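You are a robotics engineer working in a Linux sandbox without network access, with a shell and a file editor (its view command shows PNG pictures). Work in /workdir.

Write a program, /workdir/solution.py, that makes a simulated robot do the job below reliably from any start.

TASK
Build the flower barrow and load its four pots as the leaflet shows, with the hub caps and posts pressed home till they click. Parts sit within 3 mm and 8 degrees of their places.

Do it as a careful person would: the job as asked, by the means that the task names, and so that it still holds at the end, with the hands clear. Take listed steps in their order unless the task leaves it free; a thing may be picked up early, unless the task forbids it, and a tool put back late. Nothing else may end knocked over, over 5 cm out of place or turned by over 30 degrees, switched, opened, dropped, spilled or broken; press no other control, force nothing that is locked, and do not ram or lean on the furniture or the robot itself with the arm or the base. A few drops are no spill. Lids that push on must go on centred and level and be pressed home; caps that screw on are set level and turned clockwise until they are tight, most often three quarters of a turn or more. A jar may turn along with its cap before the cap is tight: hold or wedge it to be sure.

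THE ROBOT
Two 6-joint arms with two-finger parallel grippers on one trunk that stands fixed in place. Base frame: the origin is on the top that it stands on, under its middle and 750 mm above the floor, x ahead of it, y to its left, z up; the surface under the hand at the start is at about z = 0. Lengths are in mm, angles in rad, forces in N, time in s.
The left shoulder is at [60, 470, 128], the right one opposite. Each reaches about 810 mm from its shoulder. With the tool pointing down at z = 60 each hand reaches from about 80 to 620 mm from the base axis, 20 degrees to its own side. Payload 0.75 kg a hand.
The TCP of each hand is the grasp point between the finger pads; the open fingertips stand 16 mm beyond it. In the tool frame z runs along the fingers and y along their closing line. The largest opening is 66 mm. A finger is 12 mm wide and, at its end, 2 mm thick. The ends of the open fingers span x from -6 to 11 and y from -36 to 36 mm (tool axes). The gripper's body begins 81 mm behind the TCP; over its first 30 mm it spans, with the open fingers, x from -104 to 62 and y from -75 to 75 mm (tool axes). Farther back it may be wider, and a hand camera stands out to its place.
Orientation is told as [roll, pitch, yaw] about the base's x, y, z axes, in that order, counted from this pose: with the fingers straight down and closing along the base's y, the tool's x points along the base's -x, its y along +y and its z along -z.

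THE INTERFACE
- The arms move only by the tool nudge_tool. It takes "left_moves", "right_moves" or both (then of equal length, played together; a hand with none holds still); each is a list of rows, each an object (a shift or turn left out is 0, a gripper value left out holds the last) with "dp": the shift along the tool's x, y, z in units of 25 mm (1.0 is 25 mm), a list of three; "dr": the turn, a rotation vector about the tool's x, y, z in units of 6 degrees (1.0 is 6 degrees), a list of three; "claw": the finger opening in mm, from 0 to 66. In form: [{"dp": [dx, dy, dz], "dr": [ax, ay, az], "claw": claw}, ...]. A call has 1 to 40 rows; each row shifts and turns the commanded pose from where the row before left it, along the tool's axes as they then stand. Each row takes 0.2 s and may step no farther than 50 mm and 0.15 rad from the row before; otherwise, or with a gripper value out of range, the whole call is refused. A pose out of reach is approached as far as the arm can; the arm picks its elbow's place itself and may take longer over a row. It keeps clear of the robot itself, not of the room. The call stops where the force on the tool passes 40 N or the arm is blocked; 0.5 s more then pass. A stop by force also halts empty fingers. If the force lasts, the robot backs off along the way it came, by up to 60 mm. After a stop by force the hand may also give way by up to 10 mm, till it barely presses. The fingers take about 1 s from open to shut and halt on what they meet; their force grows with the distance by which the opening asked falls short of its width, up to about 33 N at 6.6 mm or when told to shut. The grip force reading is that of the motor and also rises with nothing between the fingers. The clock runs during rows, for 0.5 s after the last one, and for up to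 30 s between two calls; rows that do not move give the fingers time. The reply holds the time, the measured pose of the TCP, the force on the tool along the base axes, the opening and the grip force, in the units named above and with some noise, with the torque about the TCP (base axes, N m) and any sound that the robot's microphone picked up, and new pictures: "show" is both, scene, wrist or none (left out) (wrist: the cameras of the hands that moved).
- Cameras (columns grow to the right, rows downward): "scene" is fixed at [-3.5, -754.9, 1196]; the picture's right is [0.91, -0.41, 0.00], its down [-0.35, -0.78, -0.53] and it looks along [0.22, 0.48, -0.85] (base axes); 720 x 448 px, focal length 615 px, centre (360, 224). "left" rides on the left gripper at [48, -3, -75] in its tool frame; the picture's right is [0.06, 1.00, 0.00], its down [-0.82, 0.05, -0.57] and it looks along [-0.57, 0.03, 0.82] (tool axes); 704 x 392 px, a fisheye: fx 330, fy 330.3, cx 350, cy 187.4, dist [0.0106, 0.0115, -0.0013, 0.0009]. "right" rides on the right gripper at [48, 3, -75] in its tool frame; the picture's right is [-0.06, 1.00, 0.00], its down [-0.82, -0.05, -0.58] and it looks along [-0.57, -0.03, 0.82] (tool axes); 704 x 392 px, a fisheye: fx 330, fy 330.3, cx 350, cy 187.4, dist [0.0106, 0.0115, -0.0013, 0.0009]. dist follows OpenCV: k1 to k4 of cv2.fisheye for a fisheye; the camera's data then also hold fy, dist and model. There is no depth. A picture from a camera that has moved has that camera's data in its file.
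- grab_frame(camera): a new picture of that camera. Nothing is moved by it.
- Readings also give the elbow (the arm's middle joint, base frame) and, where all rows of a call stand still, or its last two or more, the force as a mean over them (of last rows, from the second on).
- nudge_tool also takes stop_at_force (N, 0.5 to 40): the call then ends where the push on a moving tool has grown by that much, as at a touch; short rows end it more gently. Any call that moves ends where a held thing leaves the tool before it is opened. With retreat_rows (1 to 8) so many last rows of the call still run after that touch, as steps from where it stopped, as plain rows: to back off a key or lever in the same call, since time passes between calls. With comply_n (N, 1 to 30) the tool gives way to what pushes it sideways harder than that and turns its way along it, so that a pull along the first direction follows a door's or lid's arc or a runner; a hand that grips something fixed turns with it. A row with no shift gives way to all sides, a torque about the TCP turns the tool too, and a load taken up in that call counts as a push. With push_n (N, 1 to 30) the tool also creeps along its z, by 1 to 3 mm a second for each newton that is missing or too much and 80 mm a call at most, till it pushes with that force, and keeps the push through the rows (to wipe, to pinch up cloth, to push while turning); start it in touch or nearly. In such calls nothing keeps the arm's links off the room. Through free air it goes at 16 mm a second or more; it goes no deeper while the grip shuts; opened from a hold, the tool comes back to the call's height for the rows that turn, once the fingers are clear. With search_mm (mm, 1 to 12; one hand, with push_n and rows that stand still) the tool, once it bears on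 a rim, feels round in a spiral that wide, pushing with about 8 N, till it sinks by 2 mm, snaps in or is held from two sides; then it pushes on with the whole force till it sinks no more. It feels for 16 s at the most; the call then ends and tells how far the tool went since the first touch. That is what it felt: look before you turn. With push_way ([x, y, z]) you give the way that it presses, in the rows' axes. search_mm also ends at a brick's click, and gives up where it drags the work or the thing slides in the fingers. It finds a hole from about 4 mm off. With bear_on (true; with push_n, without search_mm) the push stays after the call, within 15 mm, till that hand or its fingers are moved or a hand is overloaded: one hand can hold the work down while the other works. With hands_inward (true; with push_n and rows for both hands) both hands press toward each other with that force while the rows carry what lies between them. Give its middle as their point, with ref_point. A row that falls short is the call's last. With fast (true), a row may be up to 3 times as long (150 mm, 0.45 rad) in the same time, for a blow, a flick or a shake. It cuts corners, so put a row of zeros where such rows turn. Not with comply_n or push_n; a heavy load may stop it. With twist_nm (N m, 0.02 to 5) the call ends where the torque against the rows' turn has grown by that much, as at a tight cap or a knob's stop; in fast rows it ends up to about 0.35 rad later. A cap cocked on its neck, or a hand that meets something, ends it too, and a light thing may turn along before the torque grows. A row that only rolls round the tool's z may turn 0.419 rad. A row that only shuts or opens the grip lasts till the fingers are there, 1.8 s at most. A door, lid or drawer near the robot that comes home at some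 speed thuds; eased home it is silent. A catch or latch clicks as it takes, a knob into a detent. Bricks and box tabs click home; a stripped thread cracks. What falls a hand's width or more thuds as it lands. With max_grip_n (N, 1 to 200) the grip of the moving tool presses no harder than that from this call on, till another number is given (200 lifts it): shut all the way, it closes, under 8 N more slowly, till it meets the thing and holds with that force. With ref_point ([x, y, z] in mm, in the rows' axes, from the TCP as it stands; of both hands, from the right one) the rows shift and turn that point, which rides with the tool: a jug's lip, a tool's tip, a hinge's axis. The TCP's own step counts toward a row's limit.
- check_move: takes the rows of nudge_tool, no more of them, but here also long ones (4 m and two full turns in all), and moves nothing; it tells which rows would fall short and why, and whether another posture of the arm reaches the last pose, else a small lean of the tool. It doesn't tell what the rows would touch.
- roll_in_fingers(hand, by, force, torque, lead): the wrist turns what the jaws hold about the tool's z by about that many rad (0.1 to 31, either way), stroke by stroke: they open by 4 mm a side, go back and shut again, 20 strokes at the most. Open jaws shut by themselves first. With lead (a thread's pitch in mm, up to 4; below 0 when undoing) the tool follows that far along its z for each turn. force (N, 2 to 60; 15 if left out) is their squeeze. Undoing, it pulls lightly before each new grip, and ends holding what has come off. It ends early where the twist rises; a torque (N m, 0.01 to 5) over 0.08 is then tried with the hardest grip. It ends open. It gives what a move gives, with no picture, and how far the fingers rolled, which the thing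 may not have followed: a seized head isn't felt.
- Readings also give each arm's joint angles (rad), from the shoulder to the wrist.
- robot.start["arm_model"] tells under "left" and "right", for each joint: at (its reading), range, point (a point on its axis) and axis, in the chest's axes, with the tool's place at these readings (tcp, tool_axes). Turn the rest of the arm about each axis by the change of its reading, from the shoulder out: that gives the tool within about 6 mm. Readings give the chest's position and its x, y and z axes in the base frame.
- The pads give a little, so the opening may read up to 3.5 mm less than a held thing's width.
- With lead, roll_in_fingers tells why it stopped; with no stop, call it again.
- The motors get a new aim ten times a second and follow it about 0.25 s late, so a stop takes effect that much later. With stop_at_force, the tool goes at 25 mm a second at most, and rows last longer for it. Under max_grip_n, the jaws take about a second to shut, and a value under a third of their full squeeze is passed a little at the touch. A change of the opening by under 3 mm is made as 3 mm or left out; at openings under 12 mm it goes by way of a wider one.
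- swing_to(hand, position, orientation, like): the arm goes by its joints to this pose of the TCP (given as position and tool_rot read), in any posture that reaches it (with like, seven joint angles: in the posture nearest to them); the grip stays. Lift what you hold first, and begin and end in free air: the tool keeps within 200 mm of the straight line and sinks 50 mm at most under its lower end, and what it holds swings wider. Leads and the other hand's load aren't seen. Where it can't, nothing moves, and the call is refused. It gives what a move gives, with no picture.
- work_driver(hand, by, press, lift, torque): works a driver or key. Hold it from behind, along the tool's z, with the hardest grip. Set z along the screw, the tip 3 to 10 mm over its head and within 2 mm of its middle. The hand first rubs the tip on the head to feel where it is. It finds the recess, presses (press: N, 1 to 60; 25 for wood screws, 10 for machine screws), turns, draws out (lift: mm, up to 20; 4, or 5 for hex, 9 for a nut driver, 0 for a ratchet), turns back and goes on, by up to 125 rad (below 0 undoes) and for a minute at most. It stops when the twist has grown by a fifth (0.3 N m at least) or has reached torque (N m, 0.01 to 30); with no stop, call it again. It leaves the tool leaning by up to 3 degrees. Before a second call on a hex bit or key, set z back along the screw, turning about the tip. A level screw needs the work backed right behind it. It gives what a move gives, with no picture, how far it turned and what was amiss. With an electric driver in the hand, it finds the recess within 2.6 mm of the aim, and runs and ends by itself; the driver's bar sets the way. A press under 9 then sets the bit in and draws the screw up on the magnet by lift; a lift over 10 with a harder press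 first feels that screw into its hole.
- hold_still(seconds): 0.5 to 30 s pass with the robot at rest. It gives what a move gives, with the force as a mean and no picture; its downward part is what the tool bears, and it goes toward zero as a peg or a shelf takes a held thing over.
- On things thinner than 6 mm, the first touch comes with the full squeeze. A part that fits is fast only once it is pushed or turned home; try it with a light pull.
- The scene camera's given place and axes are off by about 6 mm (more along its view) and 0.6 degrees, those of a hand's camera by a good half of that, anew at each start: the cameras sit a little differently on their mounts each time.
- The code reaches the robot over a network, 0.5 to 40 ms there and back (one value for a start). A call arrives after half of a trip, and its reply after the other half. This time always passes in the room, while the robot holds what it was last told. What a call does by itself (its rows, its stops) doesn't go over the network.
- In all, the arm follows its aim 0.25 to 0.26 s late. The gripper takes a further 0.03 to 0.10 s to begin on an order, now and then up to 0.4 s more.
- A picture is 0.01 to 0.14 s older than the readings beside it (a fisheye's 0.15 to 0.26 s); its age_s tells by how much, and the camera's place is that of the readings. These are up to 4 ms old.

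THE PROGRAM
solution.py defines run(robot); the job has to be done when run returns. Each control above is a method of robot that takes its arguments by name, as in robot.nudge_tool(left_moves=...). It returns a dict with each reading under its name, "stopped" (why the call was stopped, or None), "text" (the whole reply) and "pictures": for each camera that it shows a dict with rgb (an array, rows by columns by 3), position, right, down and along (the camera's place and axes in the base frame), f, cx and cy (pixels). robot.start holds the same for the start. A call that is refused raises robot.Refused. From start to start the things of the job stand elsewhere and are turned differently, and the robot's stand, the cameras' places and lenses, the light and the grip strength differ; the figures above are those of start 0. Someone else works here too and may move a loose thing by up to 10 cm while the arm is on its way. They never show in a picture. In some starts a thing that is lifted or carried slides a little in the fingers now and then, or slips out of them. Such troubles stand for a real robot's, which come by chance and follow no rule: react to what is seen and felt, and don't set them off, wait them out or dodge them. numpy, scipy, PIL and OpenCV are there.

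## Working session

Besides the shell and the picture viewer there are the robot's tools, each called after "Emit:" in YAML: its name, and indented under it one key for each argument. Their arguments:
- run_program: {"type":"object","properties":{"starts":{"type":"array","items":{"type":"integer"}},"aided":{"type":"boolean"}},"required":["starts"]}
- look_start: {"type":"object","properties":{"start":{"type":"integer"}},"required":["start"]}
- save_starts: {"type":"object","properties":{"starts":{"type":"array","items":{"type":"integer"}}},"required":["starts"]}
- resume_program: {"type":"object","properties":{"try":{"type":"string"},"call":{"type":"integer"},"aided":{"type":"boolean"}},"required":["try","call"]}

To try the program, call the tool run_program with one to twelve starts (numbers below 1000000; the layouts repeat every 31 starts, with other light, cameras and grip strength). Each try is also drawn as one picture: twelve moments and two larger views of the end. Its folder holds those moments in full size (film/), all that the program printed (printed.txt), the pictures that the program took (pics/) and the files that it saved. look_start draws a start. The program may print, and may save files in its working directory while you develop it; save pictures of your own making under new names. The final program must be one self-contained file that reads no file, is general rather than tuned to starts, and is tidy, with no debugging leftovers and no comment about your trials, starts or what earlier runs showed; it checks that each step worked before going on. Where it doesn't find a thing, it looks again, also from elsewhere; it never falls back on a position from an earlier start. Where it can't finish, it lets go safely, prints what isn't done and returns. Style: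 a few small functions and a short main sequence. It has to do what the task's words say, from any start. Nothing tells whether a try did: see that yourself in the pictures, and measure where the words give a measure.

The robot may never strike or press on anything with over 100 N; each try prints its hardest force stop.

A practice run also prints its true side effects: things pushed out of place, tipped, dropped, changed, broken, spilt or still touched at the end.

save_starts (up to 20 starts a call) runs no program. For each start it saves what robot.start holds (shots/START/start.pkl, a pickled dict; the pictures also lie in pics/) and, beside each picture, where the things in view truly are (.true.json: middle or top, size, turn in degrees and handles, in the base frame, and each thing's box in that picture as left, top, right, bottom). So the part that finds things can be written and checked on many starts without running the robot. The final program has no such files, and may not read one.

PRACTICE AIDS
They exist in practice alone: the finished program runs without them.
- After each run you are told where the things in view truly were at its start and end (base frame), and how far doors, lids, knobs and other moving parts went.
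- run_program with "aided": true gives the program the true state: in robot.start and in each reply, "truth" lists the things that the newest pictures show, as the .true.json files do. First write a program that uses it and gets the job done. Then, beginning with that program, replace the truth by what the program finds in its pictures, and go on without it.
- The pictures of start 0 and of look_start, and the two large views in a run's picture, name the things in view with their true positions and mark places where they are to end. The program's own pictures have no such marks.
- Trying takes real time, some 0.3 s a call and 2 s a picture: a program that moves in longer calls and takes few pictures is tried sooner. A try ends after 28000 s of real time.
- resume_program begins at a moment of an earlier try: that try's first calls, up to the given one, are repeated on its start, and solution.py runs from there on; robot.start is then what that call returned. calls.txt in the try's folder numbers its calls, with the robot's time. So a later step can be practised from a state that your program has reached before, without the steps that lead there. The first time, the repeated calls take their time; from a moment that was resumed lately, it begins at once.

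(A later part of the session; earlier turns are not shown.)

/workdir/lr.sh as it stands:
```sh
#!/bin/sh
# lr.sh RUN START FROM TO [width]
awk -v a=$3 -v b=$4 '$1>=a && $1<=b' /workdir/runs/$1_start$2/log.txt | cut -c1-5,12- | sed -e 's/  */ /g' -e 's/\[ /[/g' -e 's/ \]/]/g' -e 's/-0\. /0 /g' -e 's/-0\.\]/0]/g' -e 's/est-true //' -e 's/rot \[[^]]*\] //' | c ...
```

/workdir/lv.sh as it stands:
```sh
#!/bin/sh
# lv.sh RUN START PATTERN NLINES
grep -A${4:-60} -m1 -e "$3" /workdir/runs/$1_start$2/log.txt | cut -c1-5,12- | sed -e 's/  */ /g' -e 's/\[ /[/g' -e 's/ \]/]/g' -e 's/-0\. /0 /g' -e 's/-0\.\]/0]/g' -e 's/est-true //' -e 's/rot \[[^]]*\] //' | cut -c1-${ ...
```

Emit:
run_program:
  starts: [212,216,219,222,223,224,225,226,227,228,229,230]
  aided: true

```text
start 212: the program ran to its end; ended at 1402 s after 638 calls; force stops 0; side effects: none; picture: runs/030_start212/film.png
truly, at the start (base frame, mm): barrow body middle [310.0, -79.0, 27.0], turned 13.0 degrees; pink wheel middle [406.0, 229.0, 37.0], turned -99.0 degrees; picket rail middle [248.0, 212.0, 28.0], turned -99.0 degrees; pink wheel middle [393.0, 144.0, 37.0], turned -99.0 degrees; picket rail middle [293.0, 205.0, 28.0], turned -99.0 degrees; white flower pot middle [272.0, -267.0, 25.0], turned -93.0 degrees; blue flower pot middle [140.0, 74.0, 25.0], turned 117.0 degrees; yellow flower pot middle [77.0, -62.0, 25.0], turned -108.0 degrees; purple flower pot middle [233.0, -364.0, 25.0], turned 44.0 degrees; striped awning middle [456.0, -375.0, 12.0], turned 175.0 degrees; shop sign middle [339.0, 146.0, 28.0], turned -99.0 degrees; hub cap middle [369.0, -233.0, 8.0], turned -129.0 degrees; awning post middle [356.0, 251.0, 74.0], turned -99.0 degrees; hub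 cap middle [127.0, -236.0, 8.0], turned 129.0 degrees; awning post middle [347.0, 197.0, 74.0], turned -99.0 degrees; drilled block middle [322.0, 201.0, 10.0], turned -99.0 degrees
truly, at the end (base frame, mm): barrow body middle [212.0, -24.0, 27.0], turned 178.0 degrees; pink wheel middle [290.0, 29.0, 29.0], turned 178.0 degrees; picket rail middle [234.0, 7.0, 62.0], turned 178.0 degrees; pink wheel middle [286.0, -83.0, 29.0], turned 178.0 degrees; picket rail middle [231.0, -56.0, 62.0], turned 178.0 degrees; white flower pot middle [307.0, -28.0, 70.0], turned -101.0 degrees; blue flower pot middle [258.0, -26.0, 70.0], turned -118.0 degrees; yellow flower pot middle [208.0, -24.0, 70.0], turned -5.0 degrees; purple flower pot middle [158.0, -22.0, 70.0], turned -174.0 degrees; striped awning middle [232.0, -24.0, 160.0], turned -2.0 degrees; shop sign middle [232.0, -24.0, 179.0], turned -3.0 degrees; hub cap middle [285.0, -96.0, 30.0], turned 178.0 degrees; awning post middle [125.0, -20.0, 108.0], turned 133.0 degrees; hub cap middle [291.0, 42.0, 30.0], turned -2.0 degrees; awning post middle [341.0, -29.0, 108.0], turned 88.0 degrees; drilled block middle [320.0, 202.0, 10.0], turned -100.0 degrees
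MOVED blue pot 86
END | jobs 14 failed [] calls 638 looks 145 t 1402 real 1791 cpu 88
pecks WWCCWBYPRRPPAS
drops []
troubles ["65:yellow pot isn't where it was", '109:right arm was stopped in row 15 (right hand): ']

start 216: the program ran to its end; ended at 1233 s after 568 calls; force stops 0; side effects: none; picture: runs/030_start216/film.png
truly, at the start (base frame, mm): barrow body middle [248.0, 19.0, 27.0], turned -28.0 degrees; pink wheel middle [387.0, 320.0, 37.0], turned -93.0 degrees; picket rail middle [232.0, 287.0, 28.0], turned -93.0 degrees; pink wheel middle [383.0, 234.0, 37.0], turned -93.0 degrees; picket rail middle [277.0, 285.0, 28.0], turned -93.0 degrees; white flower pot middle [253.0, -237.0, 25.0], turned 98.0 degrees; blue flower pot middle [37.0, -325.0, 25.0], turned -146.0 degrees; yellow flower pot middle [221.0, -121.0, 25.0], turned -2.0 degrees; purple flower pot middle [319.0, -216.0, 25.0], turned 162.0 degrees; striped awning middle [395.0, -293.0, 12.0], turned -88.0 degrees; shop sign middle [329.0, 231.0, 28.0], turned -93.0 degrees; hub cap middle [312.0, -149.0, 8.0], turned -40.0 degrees; awning post middle [334.0, 337.0, 74.0], turned -93.0 degrees; hub cap middle [221.0, -302.0, 8.0], turned 86.0 degrees; awning post middle [332.0, 282.0, 74.0], turned -93.0 degrees; drilled block middle [307.0, 284.0, 10.0], turned -93.0 degrees
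truly, at the end (base frame, mm): barrow body middle [232.0, -37.0, 27.0], turned -179.0 degrees; pink wheel middle [306.0, 21.0, 29.0], turned -179.0 degrees; picket rail middle [252.0, -4.0, 62.0], turned -179.0 degrees; pink wheel middle [309.0, -91.0, 29.0], turned -179.0 degrees; picket rail middle [254.0, -68.0, 62.0], turned -179.0 degrees; white flower pot middle [327.0, -35.0, 70.0], turned 107.0 degrees; blue flower pot middle [278.0, -35.0, 70.0], turned 94.0 degrees; yellow flower pot middle [228.0, -38.0, 70.0], turned -113.0 degrees; purple flower pot middle [178.0, -37.0, 70.0], turned 168.0 degrees; striped awning middle [253.0, -36.0, 160.0], turned -179.0 degrees; shop sign middle [253.0, -36.0, 179.0], turned -179.0 degrees; hub cap middle [306.0, 34.0, 30.0], turned 1.0 degrees; awning post middle [145.0, -39.0, 108.0], turned 92.0 degrees; hub cap middle [310.0, -104.0, 30.0], turned -179.0 degrees; awning post middle [361.0, -33.0, 108.0], turned 152.0 degrees; flower barrow leaflet middle [554.0, 34.0, 133.0], turned -92.0 degrees
END | jobs 14 failed [] calls 568 looks 127 t 1233 real 1701 cpu 53
pecks WWCCWBYPRRPPAS
drops []
troubles ["558:left arm can't go straight to its goal"]

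start 219: the program ran to its end; ended at 1262 s after 597 calls; force stops 0; side effects: none; picture: runs/030_start219/film.png
truly, at the start (base frame, mm): barrow body middle [334.0, -77.0, 27.0], turned -73.0 degrees; pink wheel middle [318.0, 231.0, 37.0], turned -116.0 degrees; picket rail middle [163.0, 261.0, 28.0], turned -116.0 degrees; pink wheel middle [280.0, 154.0, 37.0], turned -116.0 degrees; picket rail middle [203.0, 242.0, 28.0], turned -116.0 degrees; white flower pot middle [237.0, -509.0, 25.0], turned -62.0 degrees; blue flower pot middle [126.0, -108.0, 25.0], turned -173.0 degrees; yellow flower pot middle [210.0, -19.0, 25.0], turned -166.0 degrees; purple flower pot middle [182.0, -305.0, 25.0], turned -29.0 degrees; striped awning middle [395.0, -370.0, 12.0], turned -90.0 degrees; shop sign middle [230.0, 171.0, 28.0], turned -116.0 degrees; hub cap middle [280.0, -388.0, 8.0], turned -132.0 degrees; awning post middle [277.0, 267.0, 74.0], turned -116.0 degrees; hub cap middle [110.0, -362.0, 8.0], turned -28.0 degrees; awning post middle [253.0, 218.0, 74.0], turned -116.0 degrees; drilled block middle [230.0, 229.0, 10.0], turned -116.0 degrees
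truly, at the end (base frame, mm): barrow body middle [210.0, 17.0, 27.0], turned 165.0 degrees; pink wheel middle [297.0, 52.0, 29.0], turned 165.0 degrees; picket rail middle [238.0, 43.0, 62.0], turned 165.0 degrees; pink wheel middle [269.0, -56.0, 29.0], turned 165.0 degrees; picket rail middle [222.0, -19.0, 62.0], turned 165.0 degrees; white flower pot middle [302.0, -7.0, 70.0], turned 121.0 degrees; blue flower pot middle [254.0, 5.0, 70.0], turned -177.0 degrees; yellow flower pot middle [206.0, 18.0, 70.0], turned -117.0 degrees; purple flower pot middle [157.0, 30.0, 70.0], turned 158.0 degrees; striped awning middle [230.0, 12.0, 160.0], turned -15.0 degrees; shop sign middle [230.0, 12.0, 179.0], turned -15.0 degrees; hub cap middle [301.0, 65.0, 30.0], turned 165.0 degrees; awning post middle [125.0, 40.0, 108.0], turned -60.0 degrees; hub cap middle [266.0, -69.0, 30.0], turned -15.0 degrees; awning post middle [335.0, -15.0, 108.0], turned -135.0 degrees; little flower pot middle [275.0, 455.0, 19.0], turned -90.0 degrees
END | jobs 14 failed [] calls 597 looks 130 t 1262 real 1630 cpu 53
pecks WWCCWBYPRRPPAS
drops []
troubles []

start 222: the program ran to its end; ended at 1599 s after 744 calls; force stops 0; side effects: none; picture: runs/030_start222/film.png
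truly, at the start (base frame, mm): barrow body middle [229.0, -165.0, 27.0], turned 0.0 degrees; pink wheel middle [418.0, 120.0, 37.0], turned -95.0 degrees; picket rail middle [262.0, 93.0, 28.0], turned -95.0 degrees; pink wheel middle [410.0, 34.0, 37.0], turned -95.0 degrees; picket rail middle [307.0, 89.0, 28.0], turned -95.0 degrees; white flower pot middle [220.0, -248.0, 25.0], turned -119.0 degrees; blue flower pot middle [281.0, -85.0, 25.0], turned 100.0 degrees; yellow flower pot middle [82.0, -291.0, 25.0], turned -122.0 degrees; purple flower pot middle [370.0, -70.0, 25.0], turned 82.0 degrees; striped awning middle [327.0, -416.0, 12.0], turned -79.0 degrees; shop sign middle [357.0, 32.0, 28.0], turned -95.0 degrees; hub cap middle [213.0, -64.0, 8.0], turned 89.0 degrees; awning post middle [366.0, 139.0, 74.0], turned -95.0 degrees; hub cap middle [225.0, -449.0, 8.0], turned -107.0 degrees; awning post middle [361.0, 84.0, 74.0], turned -95.0 degrees; drilled block middle [337.0, 86.0, 10.0], turned -95.0 degrees
truly, at the end (base frame, mm): barrow body middle [213.0, -68.0, 27.0], turned -21.0 degrees; pink wheel middle [122.0, -93.0, 29.0], turned 159.0 degrees; picket rail middle [182.0, -90.0, 62.0], turned -21.0 degrees; pink wheel middle [163.0, 13.0, 29.0], turned -21.0 degrees; picket rail middle [205.0, -30.0, 62.0], turned 159.0 degrees; white flower pot middle [124.0, -34.0, 70.0], turned -118.0 degrees; blue flower pot middle [170.0, -52.0, 70.0], turned 9.0 degrees; yellow flower pot middle [216.0, -70.0, 70.0], turned 132.0 degrees; purple flower pot middle [263.0, -88.0, 70.0], turned 146.0 degrees; striped awning middle [194.0, -59.0, 160.0], turned -21.0 degrees; shop sign middle [194.0, -59.0, 179.0], turned -21.0 degrees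; hub cap middle [167.0, 24.0, 30.0], turned -21.0 degrees; awning post middle [294.0, -99.0, 108.0], turned 161.0 degrees; hub cap middle [117.0, -104.0, 30.0], turned -21.0 degrees; awning post middle [93.0, -21.0, 108.0], turned -111.0 degrees; little flower pot middle [275.0, 405.0, 19.0], turned -90.0 degrees
END | jobs 14 failed [] calls 738 looks 155 t 1599 real 1949 cpu 70
pecks WWCCWBYPRRPPAS
drops []
troubles ["9:left hand's views of the body don't agree", "327:cap 2 isn't home", "365:cap 2 isn't home", "404:cap 2 isn't home"]

start 223: the program ran to its end; ended at 2080 s after 943 calls; force stops 1, the hardest at 40 N; side effects: none; picture: runs/030_start223/film.png
truly, at the start (base frame, mm): barrow body middle [345.0, -51.0, 27.0], turned -90.0 degrees; pink wheel middle [466.0, 268.0, 37.0], turned -93.0 degrees; picket rail middle [311.0, 237.0, 28.0], turned -93.0 degrees; pink wheel middle [461.0, 182.0, 37.0], turned -93.0 degrees; picket rail middle [356.0, 234.0, 28.0], turned -93.0 degrees; white flower pot middle [262.0, -452.0, 25.0], turned 36.0 degrees; blue flower pot middle [442.0, -197.0, 25.0], turned 70.0 degrees; yellow flower pot middle [450.0, -401.0, 25.0], turned -81.0 degrees; purple flower pot middle [130.0, -319.0, 25.0], turned -177.0 degrees; striped awning middle [335.0, -295.0, 12.0], turned 1.0 degrees; shop sign middle [408.0, 179.0, 28.0], turned -93.0 degrees; hub cap middle [277.0, -5.0, 8.0], turned -74.0 degrees; awning post middle [414.0, 286.0, 74.0], turned -93.0 degrees; hub cap middle [208.0, -123.0, 8.0], turned -163.0 degrees; awning post middle [411.0, 231.0, 74.0], turned -93.0 degrees; drilled block middle [386.0, 232.0, 10.0], turned -93.0 degrees
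truly, at the end (base frame, mm): barrow body middle [252.0, -11.0, 27.0], turned -37.0 degrees; pink wheel middle [242.0, 417.0, 29.0], turned 179.0 degrees; picket rail middle [216.0, -23.0, 62.0], turned -37.0 degrees; pink wheel middle [226.0, 81.0, 29.0], turned 142.0 degrees; picket rail middle [255.0, 27.0, 62.0], turned -37.0 degrees; white flower pot middle [175.0, 47.0, 70.0], turned -75.0 degrees; blue flower pot middle [215.0, 16.0, 70.0], turned 60.0 degrees; yellow flower pot middle [254.0, -14.0, 70.0], turned -81.0 degrees; purple flower pot middle [295.0, -43.0, 70.0], turned -85.0 degrees; striped awning middle [235.0, 2.0, 160.0], turned -37.0 degrees; shop sign middle [235.0, 2.0, 179.0], turned 143.0 degrees; hub cap middle [150.0, -19.0, 30.0], turned 143.0 degrees; awning post middle [321.0, -64.0, 108.0], turned 172.0 degrees; hub cap middle [233.0, 90.0, 30.0], turned -37.0 degrees; awning post middle [149.0, 68.0, 108.0], turned 172.0 degrees; drilled block middle [385.0, 233.0, 10.0], turned -93.0 degrees
END | jobs 13 failed ['wheel 2'] calls 943 looks 195 t 2080 real 2454 cpu 96
pecks WWWWWWCCWBYPRRPPAS
drops []
troubles ["165:body isn't where it was", "197:body isn't where it was", "233:body isn't where it was", "267:body isn't where it was", '288:left arm finds no clear way', '304:left arm finds no clear way', '321:left arm finds no clear way', "349:body isn't where it was", "388:body isn't where it was", "425:body isn't where it was"]

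start 224: the program ran to its end; ended at 1329 s after 613 calls; force stops 0; side effects: none; picture: runs/030_start224/film.png
truly, at the start (base frame, mm): barrow body middle [267.0, -83.0, 27.0], turned -97.0 degrees; pink wheel middle [316.0, 225.0, 37.0], turned -96.0 degrees; picket rail middle [160.0, 200.0, 28.0], turned -96.0 degrees; pink wheel middle [308.0, 140.0, 37.0], turned -96.0 degrees; picket rail middle [205.0, 196.0, 28.0], turned -96.0 degrees; white flower pot middle [161.0, -171.0, 25.0], turned -121.0 degrees; blue flower pot middle [184.0, -318.0, 25.0], turned -76.0 degrees; yellow flower pot middle [303.0, -378.0, 25.0], turned 105.0 degrees; purple flower pot middle [219.0, -474.0, 25.0], turned 80.0 degrees; striped awning middle [500.0, -339.0, 12.0], turned -94.0 degrees; shop sign middle [254.0, 139.0, 28.0], turned -96.0 degrees; hub cap middle [360.0, -464.0, 8.0], turned 96.0 degrees; awning post middle [265.0, 245.0, 74.0], turned -96.0 degrees; hub cap middle [252.0, -255.0, 8.0], turned -99.0 degrees; awning post middle [260.0, 190.0, 74.0], turned -96.0 degrees; flower barrow leaflet middle [492.0, 41.0, 133.0], turned -87.0 degrees
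truly, at the end (base frame, mm): barrow body middle [194.0, -12.0, 27.0], turned 148.0 degrees; pink wheel middle [288.0, -4.0, 29.0], turned 149.0 degrees; picket rail middle [228.0, 4.0, 62.0], turned 148.0 degrees; pink wheel middle [229.0, -99.0, 29.0], turned 148.0 degrees; picket rail middle [195.0, -50.0, 62.0], turned 148.0 degrees; white flower pot middle [275.0, -63.0, 70.0], turned -118.0 degrees; blue flower pot middle [233.0, -37.0, 70.0], turned 16.0 degrees; yellow flower pot middle [190.0, -11.0, 70.0], turned 108.0 degrees; purple flower pot middle [148.0, 16.0, 70.0], turned 61.0 degrees; striped awning middle [212.0, -22.0, 160.0], turned 148.0 degrees; shop sign middle [212.0, -22.0, 179.0], turned -32.0 degrees; hub cap middle [222.0, -110.0, 30.0], turned -32.0 degrees; awning post middle [119.0, 34.0, 108.0], turned -121.0 degrees; hub cap middle [294.0, 7.0, 30.0], turned -32.0 degrees; awning post middle [304.0, -79.0, 108.0], turned 149.0 degrees; drilled block middle [234.0, 194.0, 10.0], turned -95.0 degrees
END | jobs 14 failed [] calls 613 looks 134 t 1329 real 1832 cpu 67
pecks WWCCWBYPRRPPAS
drops []
troubles ["216:cap 2 isn't where it was"]

start 225: the program ran to its end; ended at 1369 s after 616 calls; force stops 0; side effects: none; picture: runs/030_start225/film.png
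truly, at the start (base frame, mm): barrow body middle [292.0, 15.0, 27.0], turned -7.0 degrees; pink wheel middle [389.0, 269.0, 37.0], turned -94.0 degrees; picket rail middle [234.0, 238.0, 28.0], turned -94.0 degrees; pink wheel middle [383.0, 183.0, 37.0], turned -94.0 degrees; picket rail middle [279.0, 235.0, 28.0], turned -94.0 degrees; white flower pot middle [286.0, -218.0, 25.0], turned -74.0 degrees; blue flower pot middle [119.0, -122.0, 25.0], turned -45.0 degrees; yellow flower pot middle [221.0, -304.0, 25.0], turned 98.0 degrees; purple flower pot middle [19.0, -233.0, 25.0], turned 104.0 degrees; striped awning middle [390.0, -398.0, 12.0], turned 147.0 degrees; shop sign middle [330.0, 180.0, 28.0], turned -94.0 degrees; hub cap middle [199.0, -413.0, 8.0], turned -47.0 degrees; awning post middle [337.0, 287.0, 74.0], turned -94.0 degrees; hub cap middle [310.0, -71.0, 8.0], turned -159.0 degrees; awning post middle [333.0, 232.0, 74.0], turned -94.0 degrees; drilled block middle [308.0, 234.0, 10.0], turned -94.0 degrees
truly, at the end (base frame, mm): barrow body middle [214.0, -16.0, 27.0], turned -164.0 degrees; pink wheel middle [273.0, 59.0, 29.0], turned -164.0 degrees; picket rail middle [226.0, 21.0, 62.0], turned -164.0 degrees; pink wheel middle [303.0, -49.0, 29.0], turned 16.0 degrees; picket rail middle [243.0, -41.0, 62.0], turned -164.0 degrees; white flower pot middle [307.0, 10.0, 70.0], turned -108.0 degrees; blue flower pot middle [259.0, -4.0, 70.0], turned -154.0 degrees; yellow flower pot middle [210.0, -18.0, 70.0], turned 16.0 degrees; purple flower pot middle [162.0, -30.0, 70.0], turned 104.0 degrees; striped awning middle [235.0, -10.0, 160.0], turned 15.0 degrees; shop sign middle [234.0, -10.0, 179.0], turned 15.0 degrees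; hub cap middle [306.0, -62.0, 30.0], turned 16.0 degrees; awning post middle [131.0, -39.0, 108.0], turned 152.0 degrees; hub cap middle [269.0, 71.0, 30.0], turned 16.0 degrees; awning post middle [339.0, 19.0, 108.0], turned -165.0 degrees; little flower pot middle [275.0, 455.0, 19.0], turned -90.0 degrees
END | jobs 14 failed [] calls 616 looks 133 t 1369 real 1697 cpu 56
pecks WWCCWBYPRRPPAS
drops []
troubles ["272:white pot isn't where it was", "605:left arm can't go straight to its goal"]

start 226: the program ran to its end; ended at 1288 s after 613 calls; force stops 0; side effects: none; picture: runs/030_start226/film.png
truly, at the start (base frame, mm): barrow body middle [250.0, -26.0, 27.0], turned 2.0 degrees; pink wheel middle [361.0, 247.0, 37.0], turned -55.0 degrees; picket rail middle [259.0, 127.0, 28.0], turned -55.0 degrees; pink wheel middle [410.0, 177.0, 37.0], turned -55.0 degrees; picket rail middle [296.0, 153.0, 28.0], turned -55.0 degrees; white flower pot middle [365.0, -516.0, 25.0], turned -141.0 degrees; blue flower pot middle [188.0, -122.0, 25.0], turned -3.0 degrees; yellow flower pot middle [111.0, -191.0, 25.0], turned -132.0 degrees; purple flower pot middle [203.0, -312.0, 25.0], turned 6.0 degrees; striped awning middle [397.0, -255.0, 12.0], turned -77.0 degrees; shop sign middle [370.0, 141.0, 28.0], turned -55.0 degrees; hub cap middle [326.0, -415.0, 8.0], turned 22.0 degrees; awning post middle [309.0, 229.0, 74.0], turned -55.0 degrees; hub cap middle [227.0, -525.0, 8.0], turned 157.0 degrees; awning post middle [341.0, 184.0, 74.0], turned -55.0 degrees; drilled block middle [320.0, 170.0, 10.0], turned -55.0 degrees
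truly, at the end (base frame, mm): barrow body middle [227.0, -6.0, 27.0], turned -17.0 degrees; pink wheel middle [137.0, -39.0, 29.0], turned -17.0 degrees; picket rail middle [197.0, -31.0, 62.0], turned 163.0 degrees; pink wheel middle [170.0, 70.0, 29.0], turned -17.0 degrees; picket rail middle [216.0, 29.0, 67.0], turned -15.0 degrees; white flower pot middle [135.0, 20.0, 70.0], turned -145.0 degrees; blue flower pot middle [182.0, 6.0, 70.0], turned -1.0 degrees; yellow flower pot middle [230.0, -8.0, 70.0], turned -131.0 degrees; purple flower pot middle [278.0, -22.0, 70.0], turned 12.0 degrees; striped awning middle [206.0, -1.0, 160.0], turned 163.0 degrees; shop sign middle [206.0, -1.0, 179.0], turned -17.0 degrees; hub cap middle [174.0, 82.0, 30.0], turned -17.0 degrees; awning post middle [310.0, -32.0, 108.0], turned -122.0 degrees; hub cap middle [134.0, -50.0, 30.0], turned -17.0 degrees; awning post middle [103.0, 31.0, 108.0], turned -47.0 degrees; little flower pot middle [275.0, 455.0, 19.0], turned -90.0 degrees
FORCED hand-over
END | jobs 14 failed [] calls 613 looks 133 t 1288 real 1696 cpu 66
pecks WwwWCCWBYPRRPPAS
drops []
troubles []

start 227: the program ran to its end; ended at 1310 s after 632 calls; force stops 0; side effects: none; picture: runs/030_start227/film.png
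truly, at the start (base frame, mm): barrow body middle [267.0, 16.0, 27.0], turned -15.0 degrees; pink wheel middle [358.0, 231.0, 37.0], turned -125.0 degrees; picket rail middle [210.0, 287.0, 28.0], turned -125.0 degrees; pink wheel middle [309.0, 161.0, 37.0], turned -125.0 degrees; picket rail middle [247.0, 261.0, 28.0], turned -125.0 degrees; white flower pot middle [236.0, -330.0, 25.0], turned 47.0 degrees; blue flower pot middle [204.0, -254.0, 25.0], turned 62.0 degrees; yellow flower pot middle [100.0, -276.0, 25.0], turned 173.0 degrees; purple flower pot middle [376.0, -322.0, 25.0], turned -134.0 degrees; striped awning middle [481.0, -284.0, 12.0], turned -84.0 degrees; shop sign middle [262.0, 187.0, 28.0], turned -125.0 degrees; hub cap middle [296.0, -169.0, 8.0], turned 114.0 degrees; awning post middle [324.0, 274.0, 74.0], turned -125.0 degrees; hub cap middle [311.0, -102.0, 8.0], turned -149.0 degrees; awning post middle [292.0, 229.0, 74.0], turned -125.0 degrees; drilled block middle [272.0, 244.0, 10.0], turned -125.0 degrees
truly, at the end (base frame, mm): barrow body middle [230.0, -14.0, 27.0], turned 0.0 degrees; pink wheel middle [154.0, -71.0, 29.0], turned -180.0 degrees; picket rail middle [209.0, -46.0, 62.0], turned -180.0 degrees; pink wheel middle [153.0, 41.0, 29.0], turned 0.0 degrees; picket rail middle [209.0, 18.0, 62.0], turned 0.0 degrees; white flower pot middle [134.0, -16.0, 70.0], turned 43.0 degrees; blue flower pot middle [183.0, -16.0, 70.0], turned 69.0 degrees; yellow flower pot middle [233.0, -15.0, 70.0], turned 95.0 degrees; purple flower pot middle [283.0, -14.0, 70.0], turned -127.0 degrees; striped awning middle [209.0, -14.0, 160.0], turned -180.0 degrees; shop sign middle [208.0, -14.0, 179.0], turned -180.0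 degrees; hub cap middle [154.0, -84.0, 30.0], turned -180.0 degrees; awning post middle [317.0, -14.0, 108.0], turned -105.0 degrees; hub cap middle [153.0, 54.0, 30.0], turned 0.0 degrees; awning post middle [101.0, -15.0, 108.0], turned -135.0 degrees; drilled block middle [271.0, 244.0, 10.0], turned -126.0 degrees
END | jobs 14 failed [] calls 632 looks 141 t 1310 real 1824 cpu 63
pecks wWWCCWBYPRRPPaAS
drops []
troubles ["278:cap 2 isn't home"]

start 228: the program ran to its end; ended at 1196 s after 553 calls; force stops 0; side effects: none; picture: runs/030_start228/film.png
truly, at the start (base frame, mm): barrow body middle [324.0, -11.0, 27.0], turned 93.0 degrees; pink wheel middle [386.0, 317.0, 37.0], turned -127.0 degrees; picket rail middle [240.0, 377.0, 28.0], turned -127.0 degrees; pink wheel middle [334.0, 248.0, 37.0], turned -127.0 degrees; picket rail middle [276.0, 350.0, 28.0], turned -127.0 degrees; white flower pot middle [317.0, -359.0, 25.0], turned 23.0 degrees; blue flower pot middle [121.0, 166.0, 25.0], turned 139.0 degrees; yellow flower pot middle [204.0, -324.0, 25.0], turned 160.0 degrees; purple flower pot middle [146.0, -70.0, 25.0], turned -121.0 degrees; striped awning middle [442.0, -370.0, 12.0], turned -102.0 degrees; shop sign middle [288.0, 275.0, 28.0], turned -127.0 degrees; hub cap middle [416.0, 14.0, 8.0], turned 125.0 degrees; awning post middle [353.0, 360.0, 74.0], turned -127.0 degrees; hub cap middle [305.0, -196.0, 8.0], turned 15.0 degrees; awning post middle [320.0, 317.0, 74.0], turned -127.0 degrees; flower barrow leaflet middle [550.0, 35.0, 133.0], turned -89.0 degrees
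truly, at the end (base frame, mm): barrow body middle [221.0, 20.0, 27.0], turned 165.0 degrees; pink wheel middle [309.0, 55.0, 29.0], turned 166.0 degrees; picket rail middle [249.0, 46.0, 62.0], turned -15.0 degrees; pink wheel middle [280.0, -54.0, 29.0], turned 165.0 degrees; picket rail middle [233.0, -16.0, 62.0], turned 165.0 degrees; white flower pot middle [313.0, -5.0, 70.0], turned 147.0 degrees; blue flower pot middle [265.0, 9.0, 70.0], turned 141.0 degrees; yellow flower pot middle [217.0, 20.0, 70.0], turned -74.0 degrees; purple flower pot middle [169.0, 33.0, 70.0], turned -118.0 degrees; striped awning middle [241.0, 15.0, 160.0], turned 165.0 degrees; shop sign middle [241.0, 15.0, 179.0], turned -15.0 degrees; hub cap middle [312.0, 67.0, 30.0], turned 165.0 degrees; awning post middle [137.0, 42.0, 108.0], turned -104.0 degrees; hub cap middle [277.0, -66.0, 30.0], turned 165.0 degrees; awning post middle [346.0, -13.0, 108.0], turned -134.0 degrees; flower barrow leaflet middle [550.0, 35.0, 133.0], turned -89.0 degrees
END | jobs 14 failed [] calls 552 looks 124 t 1196 real 1581 cpu 50
pecks WWCCWBYPRRPPAS
drops []
troubles []

start 229: the program ran to its end; ended at 1394 s after 669 calls; force stops 1, the hardest at 46 N; side effects: none; picture: runs/030_start229/film.png
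truly, at the start (base frame, mm): barrow body middle [182.0, 114.0, 27.0], turned 6.0 degrees; pink wheel middle [321.0, 337.0, 37.0], turned -87.0 degrees; picket rail middle [170.0, 289.0, 28.0], turned -87.0 degrees; pink wheel middle [325.0, 251.0, 37.0], turned -87.0 degrees; picket rail middle [215.0, 291.0, 28.0], turned -87.0 degrees; white flower pot middle [97.0, -21.0, 25.0], turned -113.0 degrees; blue flower pot middle [330.0, -24.0, 25.0], turned 64.0 degrees; yellow flower pot middle [200.0, -318.0, 25.0], turned -111.0 degrees; purple flower pot middle [300.0, -118.0, 25.0], turned 16.0 degrees; striped awning middle [414.0, -408.0, 12.0], turned -30.0 degrees; shop sign middle [273.0, 242.0, 28.0], turned -87.0 degrees; hub cap middle [155.0, -147.0, 8.0], turned 112.0 degrees; awning post middle [268.0, 349.0, 74.0], turned -87.0 degrees; hub cap middle [99.0, -174.0, 8.0], turned 53.0 degrees; awning post middle [270.0, 294.0, 74.0], turned -87.0 degrees; flower barrow leaflet middle [551.0, 22.0, 133.0], turned -90.0 degrees
truly, at the end (base frame, mm): barrow body middle [231.0, 2.0, 27.0], turned -18.0 degrees; pink wheel middle [141.0, -27.0, 29.0], turned -18.0 degrees; picket rail middle [200.0, -21.0, 62.0], turned -18.0 degrees; pink wheel middle [176.0, 80.0, 29.0], turned -18.0 degrees; picket rail middle [221.0, 39.0, 62.0], turned -18.0 degrees; white flower pot middle [139.0, 32.0, 70.0], turned -74.0 degrees; blue flower pot middle [186.0, 16.0, 70.0], turned 139.0 degrees; yellow flower pot middle [234.0, 1.0, 70.0], turned -114.0 degrees; purple flower pot middle [281.0, -15.0, 70.0], turned -40.0 degrees; striped awning middle [211.0, 9.0, 160.0], turned -18.0 degrees; shop sign middle [210.0, 9.0, 179.0], turned -18.0 degrees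; hub cap middle [180.0, 92.0, 30.0], turned -18.0 degrees; awning post middle [313.0, -25.0, 108.0], turned -153.0 degrees; hub cap middle [137.0, -39.0, 30.0], turned -18.0 degrees; awning post middle [108.0, 43.0, 108.0], turned -169.0 degrees; drilled block middle [245.0, 292.0, 10.0], turned -87.0 degrees
END | jobs 14 failed [] calls 669 looks 146 t 1394 real 1782 cpu 60
pecks WwWcCCWBYPRRPPAS
drops []
troubles ['269:left arm was stopped in row 5 (left hand): the']

start 230: the program ran to its end; ended at 1205 s after 590 calls; force stops 0; side effects: none; picture: runs/030_start230/film.png
truly, at the start (base frame, mm): barrow body middle [230.0, 37.0, 27.0], turned -105.0 degrees; pink wheel middle [383.0, 353.0, 37.0], turned -97.0 degrees; picket rail middle [226.0, 331.0, 28.0], turned -97.0 degrees; pink wheel middle [373.0, 268.0, 37.0], turned -97.0 degrees; picket rail middle [271.0, 326.0, 28.0], turned -97.0 degrees; white flower pot middle [52.0, -228.0, 25.0], turned 65.0 degrees; blue flower pot middle [412.0, -90.0, 25.0], turned -31.0 degrees; yellow flower pot middle [96.0, -148.0, 25.0], turned -143.0 degrees; purple flower pot middle [334.0, -298.0, 25.0], turned 17.0 degrees; striped awning middle [506.0, -337.0, 12.0], turned 24.0 degrees; shop sign middle [320.0, 268.0, 28.0], turned -97.0 degrees; hub cap middle [185.0, -330.0, 8.0], turned -97.0 degrees; awning post middle [332.0, 374.0, 74.0], turned -97.0 degrees; hub cap middle [198.0, -413.0, 8.0], turned -86.0 degrees; awning post middle [326.0, 319.0, 74.0], turned -97.0 degrees; drilled block middle [301.0, 322.0, 10.0], turned -97.0 degrees
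truly, at the end (base frame, mm): barrow body middle [230.0, 4.0, 27.0], turned -17.0 degrees; pink wheel middle [141.0, -28.0, 29.0], turned -17.0 degrees; picket rail middle [200.0, -20.0, 62.0], turned -17.0 degrees; pink wheel middle [173.0, 81.0, 29.0], turned -17.0 degrees; picket rail middle [219.0, 41.0, 62.0], turned -17.0 degrees; white flower pot middle [138.0, 31.0, 70.0], turned 60.0 degrees; blue flower pot middle [185.0, 17.0, 70.0], turned -39.0 degrees; yellow flower pot middle [233.0, 4.0, 70.0], turned -141.0 degrees; purple flower pot middle [281.0, -12.0, 70.0], turned 21.0 degrees; striped awning middle [209.0, 11.0, 160.0], turned 163.0 degrees; shop sign middle [209.0, 10.0, 179.0], turned 163.0 degrees; hub cap middle [177.0, 92.0, 30.0], turned -17.0 degrees; awning post middle [313.0, -21.0, 108.0], turned 179.0 degrees; hub cap middle [137.0, -40.0, 30.0], turned -17.0 degrees; awning post middle [106.0, 41.0, 108.0], turned -167.0 degrees; drilled block middle [300.0, 321.0, 10.0], turned -97.0 degrees
END | jobs 14 failed [] calls 590 looks 124 t 1205 real 1670 cpu 51
pecks WWCCWBYPRRPPAS
drops []
troubles []
```

```bash
cd /workdir; ./lv.sh 030 226 "JOB rail 2" 80 170 | grep -v -E "relax|claw|look_at|^ *[0-9]+ (look|peck)$|note_moves" | sed -n 12,70p
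```

```text
 442 move l 3 to [327.6 109.4 77.4] err [-0.6 0.9 1.5] F [-0.4 0.6 -2.2] w 4.0 
 442 approach
 443 move l 7 to [266.9 13.3 122.7] err [0. -0.4 1.1] F [-2.3 4.9 -0.8] w 4.0 
 444 LOOK #96 left
 444 sight_load rail 2 q 0.75 n 93 moved [0.1 0.1 0.1 0 0. -0.1] [[5. -0.2 0.3] yaw -0.8 tilt 0.1/0]
 444 search body q 0.95 n 76 moved [0.7 -1.6 -0.4 -0.3 -0.7 1.4] [[4.2 -1.7 -0.1] yaw 0.9 tilt 0.7/0]
 444 witness
 445 move r 10 to [181.4 -131.8 265.1] err [1.6 -3.3 -1.9] F [0.7 -0.7 1.] w 66.0 
 446 LOOK #97 right
 446 search body q 0.77 n 361 moved [-0.4 0.4 -0.1 -0.5 0.3 -1.7] [[3.9 -1.6 -0.4] yaw -0.9 tilt 0.9/0]
 446 sight_rail True moved [-0.9 0 -2. 0 -2. 0] [[3.8 -0.3 -2.1] yaw -0.8 tilt 2.1/0]
 446 -> witness True offsets [1. -1.6 51.9] [1.1 2.3 48.6]
 447 move r 10 to [246.5 -420. 279.] err [3.7 -1.4 2.2] F [-0.5 0.2 -1.1] w 66.0 
 447 -> approach None offsets [1. -1.8 51.8] [1.1 2.3 48.5]
 448 move l 3 to [267.1 13.3 90.9] err [0.5 0.1 0.] F [1.3 -0.9 0.7] w 4.0 
 449 move l 1 to [267.1 13.2 87.4] err [-0.1 -0.4 0.4] F [1.7 -4.3 0.1] w 4.0 
 450 move l 1 to [267.1 13.2 84.4] err [-0.3 -0.6 -0.4] F [1.1 -0.6 1.5] w 4.0 
 451 LOOK #98 left
 451 sight_load rail 2 q 0.58 n 71 moved [0. 0.1 0. 0.2 0. -0.1] [[4. -0.1 -1.5] yaw -0.3 tilt 0.6/1]
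 451 search body q 0.55 n 56 moved [0.4 -0.4 -0.7 0 0. -0.4] [[4.5 -2.3 -0.8] yaw 0.5 tilt 0.7/0]
 451 search body q 0.59 n 59 moved [0.1 0 -0.3 0 0 0] [[4.6 -2.4 -1.1] yaw 0.5 tilt 0.7/0]
 451 -> look None offsets [-1.1 0.1 12.8] [-1.1 -0.4 13.]
 452 move l 1 to [267.8 12.3 81.4] err [-0.1 0.2 0.4] F [-0.7 -1.8 1.3] w 4.0 
 453 move l 5 to [267.8 12.3 76.9] err [0.4 0.8 -2.9] F [-0.9 2.3 5.9] w 4.0 push [0.1 -0.1 -7.]
 453 offsets [0. 1. 3.1] [0. 0.7 3.3] mateF [1.9 0.8 -1.1]
 454 LOOK #99 left
 454 sight_load rail 2 q 0.58 n 72 moved [0. 0 0. -0.1 0 0.] [[4.5 -0.6 -3.2] yaw -0.3 tilt 0.6/3]
 454 search body q 0.63 n 64 moved [0.1 -0.1 0.1 0 -0.1 -0.1] [[4.6 -2.5 -0.9] yaw 0.4 tilt 0.8/0]
 454 search body q 0.66 n 65 moved [0 0 0 0 0 0] [[4.6 -2.5 -1.] yaw 0.4 tilt 0.8/0]
 454 -> look None offsets [0. 1.2 2.9] [0. 0.7 3.3]
 454 -> peck True offsets [0. 1.2 2.9] [0. 0.7 3.3]
 454 push_home False
 455 PUSH l 4 moved [0 0. 0] F [-1.8 1.4 5.8]
 455 offsets [-0.1 1.3 2.8] [-0.1 0.7 3.5] mateF [0.6 0.4 -0.3]
 456 LOOK #100 left
 456 sight_load rail 2 q 0.56 n 70 moved [0. 0. 0. 0 0 0.] [[4.5 -0.5 -3.] yaw -0.3 tilt 0.5/3]
 456 search body q 0.56 n 55 moved [0.1 -0.1 0 0 0 0] [[4.6 -2.5 -1.] yaw 0.4 tilt 0.9/0]
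 456 search body q 0.58 n 57 moved [0. 0 -0.1 0 0 0] [[4.6 -2.6 -1.] yaw 0.4 tilt 0.9/0]
 456 -> look None offsets [-0.1 1.4 3.] [-0.1 0.8 3.7]
 457 PUSH l 7 moved [0. 0. 0.] F [-1.3 0.4 8.1]
 457 offsets [-0.1 1.4 3.] [-0.1 0.8 3.7] mateF [1. 0.3 0.2]
 458 LOOK #101 left
 458 sight_load rail 2 q 0.57 n 70 moved [0. 0. 0. 0 0 0] [[4.5 -0.5 -3.] yaw -0.3 tilt 0.5/3]
 458 search body q 0.61 n 61 moved [0. 0 0. 0 0 0.] [[4.7 -2.6 -1.] yaw 0.5 tilt 0.9/0]
 458 search body q 0.61 n 61 moved [0. 0 0 0 0 0.] [[4.7 -2.6 -1.] yaw 0.5 tilt 1.0/0]
 458 -> look None offsets [-0.1 1.3 3.] [-0.1 0.8 3.8]
 459 PUSH l 10 moved [0.1 -0.1 -0.1] F [-0.3 1.1 11.]
 459 offsets [0 1.2 2.8] [0 0.6 3.9] mateF [1.4 0.4 1.1]
 460 LOOK #102 left
 460 sight_load rail 2 q 0.63 n 78 moved [0. 0 0. -0.1 0 0.1] [[3.6 -0.7 -3.] yaw -0.2 tilt 0.5/3]
 460 search body q 0.66 n 66 moved [0. -0.1 -0.2 0 0 0.1] [[4.7 -2.6 -1.2] yaw 0.5 tilt 1.0/0]
 460 -> look None offsets [0. 1.3 3.1] [0. 0.6 4.2]
 460 -> push_home None offsets [0. 1.3 3.1] [0. 0.6 4.2]
 461 withdraw left 11.0
 463 move l 5 to [268.6 13.1 98.9] err [0.3 0.5 -1.6] F [-0.2 -0.7 -1.4] w 11.0 
 464 move l 4 to [269.6 13.4 137.3] err [-0.6 1.7 -1.8] F [0.1 1. -1.9] w 11.0 
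 465 home left
```

```bash
cd /workdir; grep -E "JOB|TROUBLE" runs/030_start223/log.txt | cut -c1-140 | sed 's/  */ /g' | head -30;  ./lr.sh 030 223 135 200 160 | grep -v -E "relax|look_at|claw|^ *[0-9]+ (look|peck)$|note_moves" | head -100
```

```text
 96 264.1 === JOB wheel 1 real 382s cpu 28s
 137 351.9 === JOB wheel 2 real 513s cpu 29s
 165 418.6 TROUBLE the body isn't where it was
 179 451.0 === JOB wheel 2 real 723s cpu 32s
 197 494.8 TROUBLE the body isn't where it was
 211 525.9 === JOB wheel 2 real 810s cpu 34s
 233 578.9 TROUBLE the body isn't where it was
 247 610.0 === JOB wheel 2 real 908s cpu 39s
 267 655.4 TROUBLE the body isn't where it was
 281 686.5 === JOB wheel 2 real 1008s cpu 42s
 288 707.1 TROUBLE the left arm finds no clear way
 297 728.0 === JOB wheel 2 real 1055s cpu 43s
 304 749.7 TROUBLE the left arm finds no clear way
 313 770.3 === JOB wheel 2 real 1100s cpu 45s
 321 793.2 TROUBLE the left arm finds no clear way
 330 814.2 === JOB wheel 2 real 1149s cpu 46s
 349 864.8 TROUBLE the body isn't where it was
 363 898.5 === JOB wheel 2 real 1298s cpu 48s
 388 959.4 TROUBLE the body isn't where it was
 402 996.7 === JOB wheel 2 real 1453s cpu 53s
 425 1049.4 TROUBLE the body isn't where it was
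 461 1132.4 === JOB cap 1 real 1581s cpu 60s
 508 1238.0 === JOB cap 2 real 1688s cpu 62s
 541 1305.1 TROUBLE the right arm was stopped in row 6 (right hand): the force on the tool passed its limit at 40 N (the readings are fr
 554 1332.2 === JOB cap 2 real 1790s cpu 64s
 563 1353.3 TROUBLE there is no way to fit the cap 2
 581 1403.2 === JOB cap 2 real 1854s cpu 73s
 629 1510.0 === JOB white pot real 1956s cpu 76s
 659 1563.2 === JOB blue pot real 2011s cpu 77s
 688 1614.4 === JOB yellow pot real 2052s cpu 78s
 135 move r 14 to [246.5 -420. 279.] err [-0.9 3.6 2.1] F [2.2 0.1 2.3] w 0.0 
 137 move l 22 to [246.5 420. 279.] err [-0.4 0.3 -0.2] F [2.4 -1.1 1.] w 65.8 
 137 press_posts
 137 === JOB wheel 2 real 513s cpu 29s
 137 do_job wheel 2
 137 take_hold left wheel 2 [-3.5 31. 0.] 8
 138 move l 12 to [462.9 307. 114.3] err [2.1 -1.5 -2.2] F [1.1 0.3 1.5] w 65.8 
 139 LOOK #39 left
 139 search block q 0.88 n 85 moved [0.7 -2.2 0.8 -0.1 0.3 -0.2] [[-5.9 2.6 0.8] yaw -0.0 tilt 0.3/0]
 139 search wheel 2 q 0.86 n 83 moved [-0.7 -0.3 -0.7 -0.2 -0.1 0.] [[-5.2 3.5 0.3] yaw -0.1 tilt 89.8/90]
 141 move l 4 to [461.2 294.4 70.3] err [1.2 0.1 0.2] F [1.8 0.1 1.5] w 22.3 
 142 move l 2 to [460.6 285.6 51.5] err [-0.1 0.2 -1.1] F [0.7 0.3 1.5] w 22.3 
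 144 move l 4 to [460.5 285. 64.2] err [-0.2 0.5 -1.4] F [0.1 0.1 -2.4] w 7.0 
 145 move l 3 to [460.3 285.5 87.8] err [-0.4 0.4 -1.] F [-0.8 0.6 -3.1] w 7.0 
 145 touch right [9.5 0. 66.9]
 147 move r 14 to [253.5 -19.2 126.8] err [-0.8 -0.9 -3.4] F [-2.9 -3.9 -1.1] w 66.0 
 148 LOOK #40 right
 148 search body q 0.82 n 344 moved [-0.3 -1.4 0.5 0.2 0.2 0] [[-3.8 1.4 0.8] yaw 0.9 tilt 0.3/0]
 150 move r 5 to [230.2 -7.9 69.2] err [0.8 0.3 -0.3] F [-0.1 0.9 0.8] w 0.0 
 151 move r 3 to [230.2 -7.9 61.2] err [0.1 0.7 1.8] F [2.2 -0.8 7.9] w 0.0 
 152 PUSH r 18 moved [0.2 2.3 -0.1] F [2.4 -5. 18.6]
 152 approach
 155 move l 50 to [140.2 -52.5 80.7] err [0.5 1.4 0.1] F [0.2 -1.4 1.2] w 7.0 
 156 LOOK #41 left
 156 sight_load wheel 2 q 0.88 n 80 moved [0. -0.8 -0.2 0.7 -0.1 -0.1] [[-3.9 2.1 0] yaw -0.1 tilt 91.1/91]
 156 search body q 0.73 n 161 moved [-1.8 2.6 -0.9 -0.3 0.1 -0.4] [[-4.1 3.3 -0.9] yaw 0.5 tilt 0.3/0]
 156 -> approach None offsets [1.7 31.3 28.4]
 157 move l 3 to [139.8 -48.5 49.1] err [0. -0.8 -0.4] F [-0.1 -1.2 0.5] w 7.0 
 158 move l 1 to [141.6 -45.5 49.1] err [0. -0.5 -0.2] F [1.3 -7. -0.4] w 7.0 
 159 move l 1 to [143.1 -42.9 49.1] err [0 0.8 -0.2] F [1.6 -5.8 -0.3] w 7.0 
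 160 LOOK #42 left
 160 sight_load wheel 2 q 0.85 n 73 moved [0.1 0.1 0 0. -0.1 0.1] [[-3.3 2.5 0.7] yaw 1.3 tilt 89.8/89]
 160 search body q 0.62 n 105 moved [-0.1 0.1 0.3 0. 0. 0] [[-4.2 3.5 -0.6] yaw 0.5 tilt 0.3/0]
 160 search body q 0.63 n 104 moved [0.2 -0.1 0.2 0 0. -0.1] [[-4.1 3.2 -0.4] yaw 0.4 tilt 0.3/0]
 160 -> look None offsets [-0.2 -0.5 19.7]
 161 move l 5 to [146.4 -37.2 48.3] err [-1.2 0.1 0.2] F [-1.4 -8.7 10.5] w 7.2 push [3. 5.2 0]
 161 offsets [-1.1 -1. 14.5] mateF [1.5 -1.7 16.9]
 162 move l 6 to [146.1 -37. 46.] err [1.5 2.1 3.] F [-1.9 6. 3.6] w 7.0 push [3.1 5.2 0]
 162 offsets [-0.1 -0.5 11.3] mateF [0.4 -4.1 19.4]
 163 LOOK #43 left
 163 sight_load wheel 2 q 0.78 n 71 moved [0.1 0.2 -0.1 0.2 0.1 0.1] [[-3.8 2.7 0.9] yaw 1.0 tilt 90.4/89]
 163 search body q 0.55 n 75 moved [0.2 0.1 0.3 0. 0.1 -0.3] [[-3.9 3.1 -0.1] yaw 0.1 tilt 0.3/0]
 163 search body q 0.58 n 78 moved [0.1 -0.1 0.1 0. 0. 0] [[-3.9 2.9 0.] yaw 0.1 tilt 0.3/0]
 163 -> look None offsets [0.2 -0.7 11.5]
 163 -> peck True offsets [0.2 -0.7 11.5]
 163 push_home False
 164 PUSH l 4 moved [5. 8.4 0.2] F [-0.2 -8.3 5.3]
 164 offsets [-0.1 -0.5 1.6] mateF [1.1 -3.3 19.1]
 165 LOOK #44 left
 165 sight_load wheel 2 q 0.73 n 66 moved [0. 0. -0.1 0.2 0. 0.1] [[-3.6 2. 1.1] yaw 0.7 tilt 90.9/90]
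 165 search body q 0.43 n 53 moved [-0.4 0.4 -0.2 0. 0. 0.2] [[-4. 3.5 -0.2] yaw 0.2 tilt 0.3/0]
 165 search body q 0.47 n 58 moved [-1.6 4.5 -1.9 0. 0 1.1] [[-2.9 7.9 -1.9] yaw 1.2 tilt 0.3/0]
 165 TROUBLE the body isn't where it was
 165 back_out
 167 move l 6 to [142.4 -43.8 49.2] err [0 -0.3 0.2] F [0.1 5.6 -0.4] w 7.0 
 167 -> back_out None offsets [0.1 -0.3 21.8]
 167 recover
 171 move l 2 to [142.6 -44.9 99.6] err [0. 1.9 1.4] F [-0.6 0.1 -2.2] w 7.0 
 172 move r 2 to [245.7 -12.6 106.9] err [5.5 -2.3 -3.] F [-0.8 -0.1 -2.1] w 0.0 
 174 move r 14 to [246.5 -420. 279.] err [0.7 -0.9 -0.3] F [1.9 0.4 1.4] w 66.0 
 176 move l 20 to [246.5 420. 279.] err [-1.1 0.7 -0.8] F [2.8 -1.3 1.3] w 7.0 
 177 LOOK #45 left
 177 sight_load wheel 2 q 0.88 n 82 moved [-0.2 -0.3 0.1 -0.4 0.1 -0.1] [[-5.4 3. -0.2] yaw 1.4 tilt 90.3/90]
 177 survey body
 178 move r 10 to [275.2 -132. 259.8] err [-0.8 -2.4 2.5] F [-2.4 -3.4 -2.3] w 66.0 
 179 LOOK #46 right
 179 find body
 179 search body q 0.83 n 452 moved [0.9 -0.6 0. 0 0 0.3] [[-3.4 1. 0.] yaw 0.4 tilt 0.3/0]
 179 -> found [230.4 -6.4 0.1] [[-3.4 1. 0.] yaw 0.4 tilt 0.3/0]
 179 === JOB wheel 2 real 723s cpu 32s
 179 do_job wheel 2
 180 move r 10 to [246.5 -420. 279.] err [-0.4 1.4 -0.9] F [1.8 1.5 2.7] w 66.0 
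 180 touch right [9.5 0. 66.9]
 181 move r 14 to [253.1 -19.4 126.5] err [-2.6 -3.2 0.8] F [-3. -3.3 -0.7] w 66.0 
 182 LOOK #47 right
 182 search body q 0.86 n 363 moved [-0.4 -0.2 0.8 0.1 -0.2 0.1] [[-3.9 1.1 0.9] yaw 0.5 tilt 0.2/0]
 184 move r 6 to [230.1 -6.2 69.3] err [-0.3 -1. -4.5] F [0.5 1. 1.5] w 0.0 
 185 move r 1 to [230.1 -6.2 69.3] err [2.3 3. 0.8] F [-1.2 -0.6 -2.1] w 0.0 
 186 move r 4 to [230.1 -6.2 61.3] err [1.6 1.1 1.7] F [2.7 -0.1 7.3] w 0.0 
 187 PUSH r 18 moved [0. 1.6 -0.1] F [0.6 -3.9 20.1]
 187 approach
 189 move l 30 to [139.9 -49.9 81.4] err [-0.3 -1.3 -1.1] F [1. -7.4 -0.2] w 7.0 
 190 LOOK #48 left
 190 sight_load wheel 2 q 0.86 n 78 moved [-0.1 0. 0. 0 0 -0.1] [[-3.2 2.7 0.1] yaw 0.6 tilt 90.2/90]
 190 search body q 0.74 n 166 moved [-1.1 2.7 -0.7 -0.2 0.1 -0.4] [[-4.5 3.8 -0.7] yaw 0.1 tilt 0.2/0]
 190 -> approach None offsets [1.8 31.4 31.5]
 191 move l 3 to [140.2 -46.3 49.] err [0.3 -0.5 -0.6] F [0.7 -0.8 12.6] w 7.0 
 192 move l 1 to [142. -43.3 49.] err [-0.7 -0.4 -0.4] F [0.8 -5.1 -1.3] w 7.0 
 193 move l 1 to [143.6 -40.7 49.] err [0.7 2.2 -0.3] F [0.1 -3.6 -1.2] w 7.0 
 194 LOOK #49 left
 194 sight_load wheel 2 q 0.84 n 75 moved [0 0.2 0. 0.1 0. -0.1] [[-3.5 2.3 0.7] yaw 0.1 tilt 90.2/90]
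 194 search body q 0.66 n 108 moved [-0.2 -0.1 0.1 0 0. -0.1] [[-4.7 3.8 -0.6] yaw 0.0 tilt 0.3/0]
 194 -> look None offsets [-0.4 -0.2 18.1]
 195 move l 5 to [146.7 -34.9 47.8] err [-0.6 -0.9 0.6] F [-1.2 -3.9 7.5] w 7.2 push [3.1 5.1 0]
 195 offsets [-0.1 -0.6 15.1] mateF [-0.6 -3.7 18.4]
 196 move l 6 to [146.5 -34.8 45.5] err [2.1 1.9 3.2] F [-2.6 5.8 7.7] w 7.0 push [3.1 5.1 0]
 196 offsets [0.4 -0.2 11.1] mateF [0.2 -5.5 18.7]
 197 LOOK #50 left
 197 sight_load wheel 2 q 0.80 n 70 moved [0. 0.2 -0.1 0.2 0 0.1] [[-4.1 2.9 0.8] yaw 1.1 tilt 90.5/90]
 197 search body q 0.49 n 65 moved [0.1 0.2 0. 0 0. 0.] [[-4.5 3. -0.6] yaw 0.0 tilt 0.3/0]
```

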